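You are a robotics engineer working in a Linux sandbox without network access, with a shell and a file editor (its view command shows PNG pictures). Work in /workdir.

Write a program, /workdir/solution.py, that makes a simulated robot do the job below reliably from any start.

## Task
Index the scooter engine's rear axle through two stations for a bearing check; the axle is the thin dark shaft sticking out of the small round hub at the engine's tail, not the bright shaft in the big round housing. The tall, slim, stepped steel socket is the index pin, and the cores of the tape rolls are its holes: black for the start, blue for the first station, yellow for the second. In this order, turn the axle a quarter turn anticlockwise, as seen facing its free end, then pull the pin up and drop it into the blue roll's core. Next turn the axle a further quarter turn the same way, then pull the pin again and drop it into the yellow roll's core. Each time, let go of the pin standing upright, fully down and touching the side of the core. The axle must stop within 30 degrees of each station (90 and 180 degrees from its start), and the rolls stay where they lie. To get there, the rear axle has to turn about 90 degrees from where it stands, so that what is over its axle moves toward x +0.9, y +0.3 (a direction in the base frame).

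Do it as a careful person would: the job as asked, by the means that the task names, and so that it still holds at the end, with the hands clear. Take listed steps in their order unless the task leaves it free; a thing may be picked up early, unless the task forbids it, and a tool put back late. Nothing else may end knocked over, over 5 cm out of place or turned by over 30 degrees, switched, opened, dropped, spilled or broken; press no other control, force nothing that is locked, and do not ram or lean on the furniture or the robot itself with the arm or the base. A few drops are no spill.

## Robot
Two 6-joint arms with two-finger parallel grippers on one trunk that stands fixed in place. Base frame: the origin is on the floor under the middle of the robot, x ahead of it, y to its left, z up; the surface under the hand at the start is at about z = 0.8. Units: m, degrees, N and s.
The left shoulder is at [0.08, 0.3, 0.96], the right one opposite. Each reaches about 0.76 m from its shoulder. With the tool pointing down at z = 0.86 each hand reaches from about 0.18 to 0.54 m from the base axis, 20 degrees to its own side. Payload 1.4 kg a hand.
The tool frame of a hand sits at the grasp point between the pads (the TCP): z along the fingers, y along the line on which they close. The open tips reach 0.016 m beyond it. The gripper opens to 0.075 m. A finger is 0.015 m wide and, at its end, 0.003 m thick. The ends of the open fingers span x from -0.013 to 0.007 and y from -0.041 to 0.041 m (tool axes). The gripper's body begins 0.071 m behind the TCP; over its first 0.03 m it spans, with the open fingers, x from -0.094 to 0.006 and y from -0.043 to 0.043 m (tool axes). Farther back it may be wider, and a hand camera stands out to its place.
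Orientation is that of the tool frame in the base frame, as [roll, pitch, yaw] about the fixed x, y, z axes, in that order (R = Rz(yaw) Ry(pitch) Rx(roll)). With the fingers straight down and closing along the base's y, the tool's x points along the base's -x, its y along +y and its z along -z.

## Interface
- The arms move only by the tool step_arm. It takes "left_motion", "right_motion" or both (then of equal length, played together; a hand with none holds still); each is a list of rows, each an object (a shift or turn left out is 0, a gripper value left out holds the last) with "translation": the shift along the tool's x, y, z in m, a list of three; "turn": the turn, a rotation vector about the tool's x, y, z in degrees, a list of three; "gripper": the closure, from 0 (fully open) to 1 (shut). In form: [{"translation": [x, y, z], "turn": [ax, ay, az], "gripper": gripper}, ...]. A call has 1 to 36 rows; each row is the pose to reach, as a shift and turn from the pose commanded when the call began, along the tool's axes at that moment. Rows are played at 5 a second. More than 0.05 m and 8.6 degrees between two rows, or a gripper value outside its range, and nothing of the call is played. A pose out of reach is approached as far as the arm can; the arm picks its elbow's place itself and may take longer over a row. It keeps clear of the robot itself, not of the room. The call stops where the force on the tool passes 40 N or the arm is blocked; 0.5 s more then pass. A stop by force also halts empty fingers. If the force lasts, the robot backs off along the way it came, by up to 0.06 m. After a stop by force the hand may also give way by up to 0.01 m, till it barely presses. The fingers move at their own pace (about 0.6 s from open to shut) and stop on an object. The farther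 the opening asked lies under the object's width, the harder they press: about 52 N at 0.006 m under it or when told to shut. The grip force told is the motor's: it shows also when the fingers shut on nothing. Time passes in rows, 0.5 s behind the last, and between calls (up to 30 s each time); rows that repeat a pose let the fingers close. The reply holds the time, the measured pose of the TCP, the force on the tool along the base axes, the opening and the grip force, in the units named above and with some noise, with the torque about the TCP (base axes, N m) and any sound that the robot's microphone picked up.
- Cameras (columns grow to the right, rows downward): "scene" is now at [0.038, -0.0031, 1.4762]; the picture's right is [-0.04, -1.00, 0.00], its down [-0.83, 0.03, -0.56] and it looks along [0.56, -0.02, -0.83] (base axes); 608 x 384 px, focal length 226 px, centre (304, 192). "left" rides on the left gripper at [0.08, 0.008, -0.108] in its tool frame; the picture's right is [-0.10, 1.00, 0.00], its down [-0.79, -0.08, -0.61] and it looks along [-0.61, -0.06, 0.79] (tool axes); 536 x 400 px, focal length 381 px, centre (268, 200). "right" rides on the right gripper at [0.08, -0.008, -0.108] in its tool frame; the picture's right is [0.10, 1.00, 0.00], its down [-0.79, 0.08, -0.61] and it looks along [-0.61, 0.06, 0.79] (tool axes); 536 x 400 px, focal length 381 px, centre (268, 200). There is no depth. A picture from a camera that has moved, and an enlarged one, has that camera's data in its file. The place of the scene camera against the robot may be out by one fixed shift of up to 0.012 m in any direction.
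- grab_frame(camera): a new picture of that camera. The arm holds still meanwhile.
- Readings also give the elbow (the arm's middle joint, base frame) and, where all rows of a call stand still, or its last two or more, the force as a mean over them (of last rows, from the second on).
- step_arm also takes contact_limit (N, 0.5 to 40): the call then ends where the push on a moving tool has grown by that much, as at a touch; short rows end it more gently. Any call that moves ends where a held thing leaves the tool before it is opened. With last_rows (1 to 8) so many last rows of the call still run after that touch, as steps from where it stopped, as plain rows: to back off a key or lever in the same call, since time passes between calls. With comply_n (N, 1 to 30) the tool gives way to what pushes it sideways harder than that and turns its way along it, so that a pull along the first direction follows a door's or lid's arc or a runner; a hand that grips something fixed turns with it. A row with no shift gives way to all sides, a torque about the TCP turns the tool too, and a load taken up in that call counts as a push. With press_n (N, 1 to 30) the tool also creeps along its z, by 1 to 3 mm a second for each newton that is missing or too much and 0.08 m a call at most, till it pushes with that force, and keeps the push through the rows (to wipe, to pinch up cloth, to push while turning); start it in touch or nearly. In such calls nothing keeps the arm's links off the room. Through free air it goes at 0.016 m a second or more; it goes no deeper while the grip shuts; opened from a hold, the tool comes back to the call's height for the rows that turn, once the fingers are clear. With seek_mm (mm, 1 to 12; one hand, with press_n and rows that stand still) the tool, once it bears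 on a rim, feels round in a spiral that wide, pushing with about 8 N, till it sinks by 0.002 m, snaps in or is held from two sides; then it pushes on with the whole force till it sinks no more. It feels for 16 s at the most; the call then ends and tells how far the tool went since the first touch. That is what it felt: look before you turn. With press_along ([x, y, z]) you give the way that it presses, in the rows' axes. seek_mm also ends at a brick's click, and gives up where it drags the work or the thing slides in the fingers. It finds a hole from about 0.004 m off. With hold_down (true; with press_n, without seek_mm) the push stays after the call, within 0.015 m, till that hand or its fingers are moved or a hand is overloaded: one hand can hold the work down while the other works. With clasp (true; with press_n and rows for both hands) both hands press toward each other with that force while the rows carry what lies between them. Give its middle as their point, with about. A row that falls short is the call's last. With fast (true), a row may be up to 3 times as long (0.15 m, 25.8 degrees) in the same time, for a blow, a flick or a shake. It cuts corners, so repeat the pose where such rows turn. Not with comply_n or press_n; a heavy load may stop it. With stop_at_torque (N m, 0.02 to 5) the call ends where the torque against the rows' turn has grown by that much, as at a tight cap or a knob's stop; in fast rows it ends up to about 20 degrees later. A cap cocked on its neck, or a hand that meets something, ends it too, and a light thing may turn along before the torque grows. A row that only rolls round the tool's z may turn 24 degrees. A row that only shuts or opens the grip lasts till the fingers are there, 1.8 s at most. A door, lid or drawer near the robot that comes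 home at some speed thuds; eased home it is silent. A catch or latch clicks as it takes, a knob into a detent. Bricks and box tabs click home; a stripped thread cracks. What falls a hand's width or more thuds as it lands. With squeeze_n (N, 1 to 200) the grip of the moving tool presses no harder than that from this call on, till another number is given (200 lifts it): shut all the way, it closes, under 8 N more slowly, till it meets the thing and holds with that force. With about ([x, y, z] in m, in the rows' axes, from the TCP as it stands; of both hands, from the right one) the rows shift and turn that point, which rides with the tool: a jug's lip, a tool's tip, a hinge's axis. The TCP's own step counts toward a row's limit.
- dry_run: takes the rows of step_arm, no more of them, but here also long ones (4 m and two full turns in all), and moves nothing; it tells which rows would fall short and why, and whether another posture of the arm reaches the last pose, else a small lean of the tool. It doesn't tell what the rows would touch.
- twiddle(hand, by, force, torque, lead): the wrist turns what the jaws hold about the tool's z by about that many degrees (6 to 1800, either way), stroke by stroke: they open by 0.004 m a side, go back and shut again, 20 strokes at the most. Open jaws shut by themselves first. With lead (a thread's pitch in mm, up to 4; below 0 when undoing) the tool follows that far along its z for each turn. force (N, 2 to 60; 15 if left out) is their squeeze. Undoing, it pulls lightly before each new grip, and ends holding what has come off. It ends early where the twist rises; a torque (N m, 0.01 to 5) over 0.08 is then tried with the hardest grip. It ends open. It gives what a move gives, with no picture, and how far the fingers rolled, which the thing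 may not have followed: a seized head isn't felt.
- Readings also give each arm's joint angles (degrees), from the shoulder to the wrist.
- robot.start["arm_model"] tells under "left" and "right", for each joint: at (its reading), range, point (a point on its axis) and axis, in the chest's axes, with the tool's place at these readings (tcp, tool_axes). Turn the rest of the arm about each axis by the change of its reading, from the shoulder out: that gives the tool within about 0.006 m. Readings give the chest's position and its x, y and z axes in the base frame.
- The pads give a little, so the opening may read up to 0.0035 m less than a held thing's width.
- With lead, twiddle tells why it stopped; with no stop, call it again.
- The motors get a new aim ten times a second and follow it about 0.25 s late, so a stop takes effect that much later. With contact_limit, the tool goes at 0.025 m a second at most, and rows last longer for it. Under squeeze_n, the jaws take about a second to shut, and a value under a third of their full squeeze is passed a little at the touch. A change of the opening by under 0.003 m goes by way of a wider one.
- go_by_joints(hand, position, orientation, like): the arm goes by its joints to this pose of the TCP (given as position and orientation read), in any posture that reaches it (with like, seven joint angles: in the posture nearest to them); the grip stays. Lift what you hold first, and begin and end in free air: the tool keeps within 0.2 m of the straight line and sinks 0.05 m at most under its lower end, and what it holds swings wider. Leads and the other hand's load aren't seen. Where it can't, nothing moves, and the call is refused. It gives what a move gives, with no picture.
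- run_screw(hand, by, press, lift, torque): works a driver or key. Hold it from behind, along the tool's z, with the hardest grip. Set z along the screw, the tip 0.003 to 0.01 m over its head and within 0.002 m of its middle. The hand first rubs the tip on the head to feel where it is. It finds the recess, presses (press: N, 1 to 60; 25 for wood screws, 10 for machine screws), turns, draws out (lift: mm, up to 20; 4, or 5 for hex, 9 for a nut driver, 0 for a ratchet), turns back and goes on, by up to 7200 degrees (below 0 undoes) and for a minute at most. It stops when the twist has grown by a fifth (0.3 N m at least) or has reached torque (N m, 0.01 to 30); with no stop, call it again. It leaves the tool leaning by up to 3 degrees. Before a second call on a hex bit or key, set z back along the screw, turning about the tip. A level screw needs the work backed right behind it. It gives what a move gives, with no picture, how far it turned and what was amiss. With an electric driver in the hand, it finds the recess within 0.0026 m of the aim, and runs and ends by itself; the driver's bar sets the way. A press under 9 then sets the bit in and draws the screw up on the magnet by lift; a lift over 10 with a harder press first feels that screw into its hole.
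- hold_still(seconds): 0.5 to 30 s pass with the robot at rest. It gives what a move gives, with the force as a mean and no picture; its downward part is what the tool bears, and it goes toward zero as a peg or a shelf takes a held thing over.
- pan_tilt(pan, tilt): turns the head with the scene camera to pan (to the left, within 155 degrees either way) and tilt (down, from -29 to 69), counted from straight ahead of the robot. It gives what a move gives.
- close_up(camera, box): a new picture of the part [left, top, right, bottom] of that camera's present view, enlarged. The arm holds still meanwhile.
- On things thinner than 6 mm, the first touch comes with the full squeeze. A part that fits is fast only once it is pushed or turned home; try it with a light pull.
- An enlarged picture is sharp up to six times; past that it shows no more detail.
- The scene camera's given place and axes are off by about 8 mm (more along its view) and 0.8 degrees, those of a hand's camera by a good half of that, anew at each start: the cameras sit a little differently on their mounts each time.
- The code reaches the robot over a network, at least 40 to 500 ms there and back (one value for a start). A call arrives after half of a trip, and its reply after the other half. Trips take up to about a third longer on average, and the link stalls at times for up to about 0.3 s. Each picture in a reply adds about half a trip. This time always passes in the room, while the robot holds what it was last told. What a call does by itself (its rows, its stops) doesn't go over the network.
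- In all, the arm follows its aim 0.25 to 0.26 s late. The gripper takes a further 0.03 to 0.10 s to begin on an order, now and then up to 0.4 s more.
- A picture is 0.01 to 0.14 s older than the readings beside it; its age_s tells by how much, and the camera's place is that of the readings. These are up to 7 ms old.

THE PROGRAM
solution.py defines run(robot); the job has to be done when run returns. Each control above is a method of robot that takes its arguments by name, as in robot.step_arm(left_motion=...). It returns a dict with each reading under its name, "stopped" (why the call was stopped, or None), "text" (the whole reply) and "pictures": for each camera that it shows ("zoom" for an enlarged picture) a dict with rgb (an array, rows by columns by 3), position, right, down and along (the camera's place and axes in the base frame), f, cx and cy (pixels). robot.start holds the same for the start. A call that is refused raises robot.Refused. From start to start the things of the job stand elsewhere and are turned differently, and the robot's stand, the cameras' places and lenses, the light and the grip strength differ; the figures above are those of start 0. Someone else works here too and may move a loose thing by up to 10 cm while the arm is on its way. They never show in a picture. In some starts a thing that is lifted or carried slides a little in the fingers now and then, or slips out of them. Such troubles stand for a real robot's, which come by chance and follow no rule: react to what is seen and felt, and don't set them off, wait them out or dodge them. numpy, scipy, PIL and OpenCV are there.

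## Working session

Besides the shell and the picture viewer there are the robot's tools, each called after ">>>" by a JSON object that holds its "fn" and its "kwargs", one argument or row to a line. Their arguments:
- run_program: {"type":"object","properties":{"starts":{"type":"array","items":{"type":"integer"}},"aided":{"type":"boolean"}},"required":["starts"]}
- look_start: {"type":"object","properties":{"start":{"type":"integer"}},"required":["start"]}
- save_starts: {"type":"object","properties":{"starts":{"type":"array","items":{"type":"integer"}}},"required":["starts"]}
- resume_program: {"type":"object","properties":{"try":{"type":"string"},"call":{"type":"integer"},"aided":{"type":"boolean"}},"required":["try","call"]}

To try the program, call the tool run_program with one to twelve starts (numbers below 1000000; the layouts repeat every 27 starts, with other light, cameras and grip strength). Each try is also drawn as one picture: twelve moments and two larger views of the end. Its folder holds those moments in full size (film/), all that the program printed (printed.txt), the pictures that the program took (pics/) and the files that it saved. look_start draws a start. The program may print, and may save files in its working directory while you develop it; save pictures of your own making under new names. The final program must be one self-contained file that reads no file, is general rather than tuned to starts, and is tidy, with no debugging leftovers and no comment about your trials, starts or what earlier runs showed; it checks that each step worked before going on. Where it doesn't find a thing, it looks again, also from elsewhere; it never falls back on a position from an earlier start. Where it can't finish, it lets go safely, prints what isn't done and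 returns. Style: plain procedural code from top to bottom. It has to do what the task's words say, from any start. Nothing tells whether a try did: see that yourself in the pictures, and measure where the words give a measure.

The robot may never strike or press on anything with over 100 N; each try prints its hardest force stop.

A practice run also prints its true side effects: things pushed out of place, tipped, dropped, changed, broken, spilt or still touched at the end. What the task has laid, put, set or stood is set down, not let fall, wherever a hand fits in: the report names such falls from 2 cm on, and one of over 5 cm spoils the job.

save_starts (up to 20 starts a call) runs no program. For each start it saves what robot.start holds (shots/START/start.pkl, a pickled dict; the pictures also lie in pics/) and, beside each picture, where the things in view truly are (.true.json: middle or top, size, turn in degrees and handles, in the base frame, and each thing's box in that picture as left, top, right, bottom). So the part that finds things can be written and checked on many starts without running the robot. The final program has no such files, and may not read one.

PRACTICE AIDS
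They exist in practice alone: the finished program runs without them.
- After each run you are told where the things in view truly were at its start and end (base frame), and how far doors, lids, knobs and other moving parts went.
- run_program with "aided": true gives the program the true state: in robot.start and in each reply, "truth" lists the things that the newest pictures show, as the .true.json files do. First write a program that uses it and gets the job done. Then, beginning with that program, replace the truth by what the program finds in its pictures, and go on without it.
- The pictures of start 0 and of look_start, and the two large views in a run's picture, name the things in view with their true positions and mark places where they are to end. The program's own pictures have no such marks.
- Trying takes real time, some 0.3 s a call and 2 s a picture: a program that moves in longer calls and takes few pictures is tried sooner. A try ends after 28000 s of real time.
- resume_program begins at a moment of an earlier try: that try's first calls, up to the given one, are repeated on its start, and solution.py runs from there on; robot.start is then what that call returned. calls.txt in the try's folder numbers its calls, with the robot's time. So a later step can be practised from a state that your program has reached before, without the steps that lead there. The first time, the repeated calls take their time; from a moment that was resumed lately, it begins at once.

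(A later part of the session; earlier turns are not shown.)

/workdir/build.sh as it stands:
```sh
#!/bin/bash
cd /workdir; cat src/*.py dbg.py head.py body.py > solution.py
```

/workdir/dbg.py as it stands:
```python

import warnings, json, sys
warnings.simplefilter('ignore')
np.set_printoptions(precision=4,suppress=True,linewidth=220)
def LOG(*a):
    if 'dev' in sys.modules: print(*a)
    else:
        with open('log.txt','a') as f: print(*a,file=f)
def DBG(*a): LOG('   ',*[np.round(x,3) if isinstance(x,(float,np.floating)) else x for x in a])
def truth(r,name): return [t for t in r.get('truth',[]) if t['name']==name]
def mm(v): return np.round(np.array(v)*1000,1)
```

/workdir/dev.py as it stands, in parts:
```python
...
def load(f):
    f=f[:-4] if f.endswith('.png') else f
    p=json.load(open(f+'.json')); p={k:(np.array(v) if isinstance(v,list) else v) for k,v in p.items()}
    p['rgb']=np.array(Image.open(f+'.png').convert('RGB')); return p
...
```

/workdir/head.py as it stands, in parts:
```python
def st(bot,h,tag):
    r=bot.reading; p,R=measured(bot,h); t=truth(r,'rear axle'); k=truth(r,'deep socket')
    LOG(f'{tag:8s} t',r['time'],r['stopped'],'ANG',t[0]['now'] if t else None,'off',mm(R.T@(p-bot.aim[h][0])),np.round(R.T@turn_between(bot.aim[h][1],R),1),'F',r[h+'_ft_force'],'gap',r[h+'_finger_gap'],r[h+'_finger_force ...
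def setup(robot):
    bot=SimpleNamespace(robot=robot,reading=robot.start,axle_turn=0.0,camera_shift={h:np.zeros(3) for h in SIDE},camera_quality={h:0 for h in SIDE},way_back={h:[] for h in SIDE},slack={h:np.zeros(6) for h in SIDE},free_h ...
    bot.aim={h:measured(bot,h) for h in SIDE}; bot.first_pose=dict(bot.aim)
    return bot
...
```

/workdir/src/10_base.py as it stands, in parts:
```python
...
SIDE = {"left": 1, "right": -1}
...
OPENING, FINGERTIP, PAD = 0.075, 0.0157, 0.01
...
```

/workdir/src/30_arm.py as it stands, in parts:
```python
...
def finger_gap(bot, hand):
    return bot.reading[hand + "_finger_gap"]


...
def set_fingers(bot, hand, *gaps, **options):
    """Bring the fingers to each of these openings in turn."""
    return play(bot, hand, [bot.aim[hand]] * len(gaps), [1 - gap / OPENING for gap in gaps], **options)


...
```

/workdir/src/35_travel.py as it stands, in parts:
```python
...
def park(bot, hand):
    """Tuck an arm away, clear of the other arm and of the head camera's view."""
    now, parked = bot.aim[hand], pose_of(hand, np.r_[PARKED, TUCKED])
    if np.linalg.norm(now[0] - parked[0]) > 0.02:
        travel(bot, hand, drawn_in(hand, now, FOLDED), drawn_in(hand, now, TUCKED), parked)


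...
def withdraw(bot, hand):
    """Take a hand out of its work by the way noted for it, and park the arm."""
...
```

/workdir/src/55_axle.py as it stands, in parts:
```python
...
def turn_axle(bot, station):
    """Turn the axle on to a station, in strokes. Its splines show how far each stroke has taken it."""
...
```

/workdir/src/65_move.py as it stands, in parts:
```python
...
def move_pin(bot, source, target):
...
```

```bash
cd /workdir && cat src/50_hub.py src/55_axle.py; cat body.py | head -30; cat dev.py; cat lg.sh; cat mont.py; ls runs | tail -30
```

```text
# ---------------------------------------------------------------------------------- the axle

def hub_outline(centre, axis):
    return np.concatenate([ring(centre, axis, radius, sign, 60, GREY) for radius, sign in HUB_RINGS])


def tip_outline(tip, axis):
    return np.concatenate([ring(tip, axis, AXLE_DIMPLE, 1, 20, GREY), ring(tip, axis, AXLE_RADIUS - 0.001, -1, 12, GREY)])


def fit_hub(pic, centre, axis, spread):
    """The middle of the hub's face and the axle's direction, seen from about end-on; None if not seen."""
    depths = np.arange(-spread, spread + 1e-6, 0.004)
    score, shift = search(pic, hub_outline(centre, axis), int(spread * 2200), depths)
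    x, quality = fit(pic, lambda x: hub_outline(centre + shift + x[:3], leaned(axis, x[3:])), [0.005] * 3 + [0.03] * 2)
    centre = centre + shift + x[:3]
    tip_score, shift = search(pic, tip_outline(centre + AXLE_LENGTH * axis, axis), 14, blur=0.8)
    tip = centre + AXLE_LENGTH * axis + shift
    x, _ = fit(pic, lambda x: ring(tip + x, axis, AXLE_DIMPLE, 1, 20, GREY), [0.0005] * 3, (2,))
    sight = unit(tip + x - pic["position"])
    tip = pic["position"] + sight * ((centre + AXLE_LENGTH * axis - pic["position"]) @ axis) / (sight @ axis)
    DBG('hub', score, quality, tip_score)
    if quality < 0.3 or tip_score < 0.3:
        return None
    return centre, unit(tip - centre)


def axle_grip(centre, axis, turn, slant):
    """The tool's pose on the axle. turn: the camera's side, from straight up; slant: the tool against the axle."""
    side = turned(turn * axis) @ unit(flat(UP, axis))
    ahead = -axis * np.cos(np.radians(slant)) + side * np.sin(np.radians(slant))
    x = unit(flat(side, ahead))
    return centre + (AXLE_LENGTH - 0.006) * axis - 0.001 * x, np.c_[x, np.cross(ahead, x), ahead]


def spline_wave(pic, centre, axis):
    """The splines as a complex number: its angle over their count is where they stand, its size how clearly they show."""
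    angle = np.radians(np.arange(0, 360, 2))[:, None]
    top = unit(flat(UP, axis))
    out = np.cos(angle) * top + np.sin(angle) * np.cross(axis, top)
    image = channel(pic, WARM)
    profile = sum(sample(image, project(pic, centre + SPLINE_END * axis + radius * out)) for radius in SPLINE_RADII)
    profile = np.tanh(3 * (profile - ndimage.uniform_filter1d(profile, len(angle) // SPLINES, mode="wrap")))
    return np.mean(profile * np.exp(1j * SPLINES * angle[:, 0]))


def stroke_poses(centre, axis, first, slant):
    grips = [axle_grip(centre, axis, first + share * STROKE, slant) for share in (0, 0.5, 1)]
    return grips + [(grips[0][0] + 0.08 * axis, grips[0][1])]


def plan_strokes(centre, axis, hands):
    """The hand, first turn and slant that leave the joints most room."""
    plans = [(hand, first, slant) for hand in hands for first in range(70, 106, 5) for slant in range(15, 41, 5)]
    return max(plans, key=lambda plan: room(plan[0], stroke_poses(centre, axis, *plan[1:])))


def see_hub(bot, hand, hub, spread):
    """The hub (centre, axis) as the hand sees it from where it is, or else from a little farther back."""
    for _ in range(3):
        seen = fit_hub(hand_picture(bot, hand), *hub, spread)
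        if seen is not None:
            return seen
        place, axes = bot.aim[hand]
        play(bot, hand, straight(bot.aim[hand], (place + 0.012 * hub[1], axes)))
        spread = max(spread, 0.03) + 0.01
    raise Trouble("the hand did not find the axle")


def line_up(bot, hand, hub, first, slant):
    """Bring the open fingers round the axle's end, looking as they go. Returns the hub."""
    for _ in range(5):
        grip = axle_grip(*hub, first, slant)
        if not settle(bot, hand, grip, 0.0015, 4):
            raise Trouble("the hand met something at the axle")
        hub = see_hub(bot, hand, hub, 0.012)
        grip = axle_grip(*hub, first, slant)
        off = grip[1].T @ (grip[0] - measured(bot, hand)[0])
        DBG('line', mm(off), turn_between(measured(bot, hand)[1], grip[1]).round(1), joints_for(hand, measured(bot, hand)).round(0))
        if np.linalg.norm(off) < 0.0028:
            return hub
    if np.linalg.norm(off) > 0.005:
        raise Trouble("the fingers did not get round the axle")
    return hub


def see_splines(bot, hand, hub):
    return spline_wave(hand_picture(bot, hand, hub[0] + SPLINE_END * hub[1], 0.02), *hub)


def stroke(bot, hand, hub, degrees):
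    """Grip the axle, turn it and let go. Returns by how much the hand turned."""
    centre, axis = hub
    slacken(bot, hand)
    set_fingers(bot, hand, 0.03, 0.02, 0, 0, 0)
    held = abs(finger_gap(bot, hand) - 2 * AXLE_RADIUS) < 0.004
    st(bot, hand, 'closed')
    slacken(bot, hand)
    place, axes = measured(bot, hand)
    pivot = place + flat(centre - place, axis)
    if held:
        turns = [turned(angle * axis) for angle in np.linspace(0, degrees, int(abs(degrees) / 3) + 2)[1:]]
        play(bot, hand, [(pivot + turn @ (place - pivot), turn @ axes) for turn in turns])
    st(bot, hand, 'turned')
    turn = turn_between(axes, measured(bot, hand)[1]) @ axis
    slacken(bot, hand)
    set_fingers(bot, hand, 0.025, 0.04, OPENING)
    return turn


def turn_axle(bot, station):
    """Turn the axle on to a station, in strokes. Its splines show how far each stroke has taken it."""
    hub = look_for(bot, "the axle", spot_hub)
    bot.free_hands = [hand for hand in SIDE if (bot.first_pose[hand][0] - hub[0]) @ hub[1] > -0.03]
    if not bot.free_hands:
        raise Trouble("no arm is on the axle's side of the engine")
    hand, first, slant = plan_strokes(*hub, bot.free_hands)
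    DBG('plan', hand, first, slant, mm(hub[0]), hub[1])
    calibrate(bot, hand)

    def stand_off(distance, rise=0.0):
        place, axes = axle_grip(*hub, first, slant)
        return place + distance * hub[1] + rise * UP, axes

    reach_out(bot, hand, stand_off(0.1, 0.025))
    bot.way_back[hand] = [bot.aim[hand]]
    hub = see_hub(bot, hand, hub, 0.06)
    for distance in (0.05, 0.03):
        _, first, slant = plan_strokes(*hub, [hand])
        DBG('plan', hand, first, slant, mm(hub[0]), hub[1], room(hand, stroke_poses(*hub, first, slant)))
        settle(bot, hand, stand_off(distance), 0.004, 2)
        hub = see_hub(bot, hand, hub, 0.02)
    bot.way_back[hand] = [stand_off(0.04), stand_off(0.08, 0.025)]

    doubts = 0
    while station - bot.axle_turn > AXLE_TOLERANCE:
        hub = line_up(bot, hand, hub, first, slant)
        before = see_splines(bot, hand, hub)
        left = station - bot.axle_turn
        turn = stroke(bot, hand, hub, left / np.ceil(left / (STROKE + 4)))
        bot.axle_turn += turn
        hub = see_hub(bot, hand, hub, 0.015)
        after = see_splines(bot, hand, hub)
        slip = 0.0
        if min(abs(before), abs(after)) > 0.06:
            pitch = 360 / SPLINES
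            slip = (turn - np.degrees(np.angle(after / before)) / SPLINES + 0.35 * pitch) % pitch - 0.35 * pitch
        bot.axle_turn -= slip
        st(bot, hand, 'open'); DBG('stroke', turn, slip, abs(before), abs(after), bot.axle_turn)
        doubts += slip > 7 or turn < 3
        if doubts > 2:
            raise Trouble("the axle does not follow the fingers")
        if station - bot.axle_turn > AXLE_TOLERANCE:
            play(bot, hand, [axle_grip(*hub, first + share * turn, slant) for share in np.linspace(1, 0, 8)[1:]])
    withdraw(bot, hand)


def run(robot):
    bot=setup(robot)
    try:
        for h in SIDE: park(bot,h)
        hub=look_for(bot,'axle',spot_hub); bot.free_hands=[hand for hand in SIDE if (bot.first_pose[hand][0] - hub[0]) @ hub[1] > -0.03]
        move_pin(bot,'black','blue'); move_pin(bot,'blue','yellow')
        st(bot,'left','end')
    except Trouble as t:
        print('TROUBLE',t); LOG('TROUBLE',t); robot.grab_frame(camera='scene'); robot.grab_frame(camera='left'); robot.grab_frame(camera='right')
import glob, pickle, os, sys, json, time
from PIL import Image
exec(''.join(open(f).read() for f in sorted(glob.glob('/workdir/src/*.py')))+open('/workdir/dbg.py').read())
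def load(f):
    f=f[:-4] if f.endswith('.png') else f
    p=json.load(open(f+'.json')); p={k:(np.array(v) if isinstance(v,list) else v) for k,v in p.items()}
    p['rgb']=np.array(Image.open(f+'.png').convert('RGB')); return p
def draw(p,curves,k=2,gamma=0.8):
    im=cv2.resize((255*(p['rgb']/255.)**gamma).astype(np.uint8),None,fx=k,fy=k,interpolation=cv2.INTER_CUBIC)
    for j,C in enumerate(curves):
        C=np.array(C); C=C[:,0] if C.ndim==3 else C
        for u,v in (project(p,C) if C.shape[-1]==3 else C): cv2.circle(im,(int(u*k),int(v*k)),1,[(0,255,0),(255,0,255),(0,255,255)][j%3],-1)
    return im
def sheet(ims,n,out='my/a.png'):
    h=max(i.shape[0] for i in ims); w=max(i.shape[1] for i in ims); M=np.zeros((h*((len(ims)+n-1)//n),w*n,3),np.uint8)
    for k,i in enumerate(ims): M[(k//n)*h:(k//n)*h+i.shape[0],(k%n)*w:(k%n)*w+i.shape[1]]=i
    Image.fromarray(M).save(out)
Ss=sorted(int(x) for x in os.listdir('/workdir/shots') if os.path.exists(f'/workdir/shots/{x}/start.pkl'))
def shot(s): return pickle.load(open(f'/workdir/shots/{s}/start.pkl','rb'))
#!/bin/bash
grep -v -E "^    (roll|pin|hub|spot|line|plan) |nudge" $1/log.txt | sed -E 's/ off \[.*\] F / F /; s/ None ANG/ A/; s/ F \[[^]]*\]//; s/  +/ /g; s/\[ /[/g' | cut -c1-140
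import sys
from PIL import Image,ImageDraw
out=sys.argv[1]; n=int(sys.argv[2]); fs=sys.argv[3:]
ims=[Image.open(f).convert('RGB') for f in fs]
w=max(i.width for i in ims); h=max(i.height for i in ims)
M=Image.new('RGB',(w*n,h*((len(ims)+n-1)//n)))
for k,(i,f) in enumerate(zip(ims,fs)):
    ImageDraw.Draw(i).text((4,4),f[-34:],fill=(255,0,0)); M.paste(i,((k%n)*w,(k//n)*h))
M.save(out)
011_start13
011_start2
011_start7
012_start7
013_start13
013_start2
013_start7
014_start0
015_start0
015_start13
016_start0
016_start4
017_start0
017_start1
017_start10
017_start11
017_start14
017_start2
017_start3
017_start5
017_start6
017_start7
017_start8
017_start9
018_start14
019_start14
020_start14
021_start14
022_start11
022_start5
```

View /workdir/start0/pics/000_scene.png

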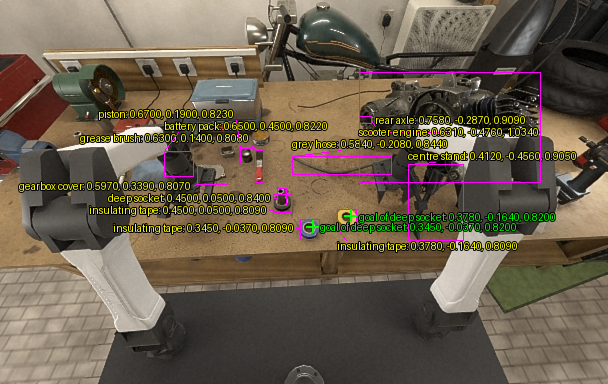

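```bash
cd /workdir && rm -rf bak/src_c && cp -r src bak/src_c && cat > body_full.py <<'EOF'
def run(robot):
    bot=setup(robot)
    try:
        for h in SIDE: park(bot,h)
        turn_axle(bot,90); move_pin(bot,'black','blue'); turn_axle(bot,180); move_pin(bot,'blue','yellow')
        st(bot,'left','end')
    except Trouble as t:
        print('TROUBLE',t); LOG('TROUBLE',t)
        for h in SIDE:
            robot.grab_frame(camera=h)
            if bot.way_back[h]:
                st(bot,h,'trouble')
                if finger_gap(bot,h)<0.01:
                    set_fingers(bot,h,0.03,OPENING); withdraw(bot,h); st(bot,h,'after')
        robot.grab_frame(camera='scene')
EOF
cp body_full.py body.py && ./build.sh && python -c "import solution" && python - <<'EOF'
import json,glob
for f in sorted(glob.glob('/workdir/shots/*/pics/*scene*.true.json'))[:1]:
    print(json.dumps(json.load(open(f)))[:1800])
EOF
```

```text
{"time_s": 0.0, "things": [{"name": "rear axle", "centre": [0.758, -0.287, 0.909], "handles": [[0.752, -0.272, 0.909]], "moves": "turns", "axis": [-0.33, 0.94, 0.0], "pivot": [0.76, -0.295, 0.909], "now": 0.0, "shut_open": [0.0, 360.0], "box": [359, 116, 371, 123]}, {"name": "deep socket", "centre": [0.45, 0.05, 0.84], "size": [0.024, 0.024, 0.08], "yaw": -90.0, "tilt": 0, "foot_top_z": [0.8, 0.88], "box": [277, 188, 286, 205]}, {"name": "insulating tape", "centre": [0.345, -0.037, 0.809], "size": [0.062, 0.062, 0.019], "yaw": -49.0, "tilt": 0, "foot_top_z": [0.8, 0.819], "box": [300, 219, 319, 239]}, {"name": "insulating tape", "centre": [0.378, -0.164, 0.809], "size": [0.062, 0.062, 0.019], "yaw": 148.0, "tilt": 0, "foot_top_z": [0.8, 0.819], "box": [337, 209, 356, 228]}, {"name": "centre stand", "centre": [0.412, -0.456, 0.905], "moves": "turns", "axis":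 [0.33, -0.94, 0.0], "pivot": [0.453, -0.451, 0.96], "now": -0.0, "shut_open": [85.0, 0.0], "box": [408, 164, 463, 240]}, {"name": "long string of old sealant", "centre": [0.504, -0.453, 0.802], "corners": [[0.536, -0.461, 0.802], [0.491, -0.426, 0.802], [0.483, -0.449, 0.802], [0.517, -0.469, 0.802]], "top_z": 0.802}, {"name": "short string of old sealant", "centre": [0.511, -0.448, 0.802], "corners": [[0.53, -0.443, 0.802], [0.5, -0.44, 0.802], [0.492, -0.448, 0.802], [0.517, -0.457, 0.802]], "top_z": 0.802}, {"name": "grey hose", "centre": [0.584, -0.208, 0.844], "corners": [[0.664, 0.007, 0.806], [0.664, 0.007, 0.806], [0.527, -0.412, 0.944], [0.527, -0.412, 0.944]], "top_z": 0.944, "box": [292, 156, 391, 174]}, {"name": "gearbox cover", "centre": [0.597, 0.339, 0.807], "size": [0.149, 0.101, 0.014], "yaw": -86.0, "tilt": 0, "foot_top_z": [0.8, 0.814], "box": [197, 163, 227, 184]}, {"name": "water pump pliers", "c
```

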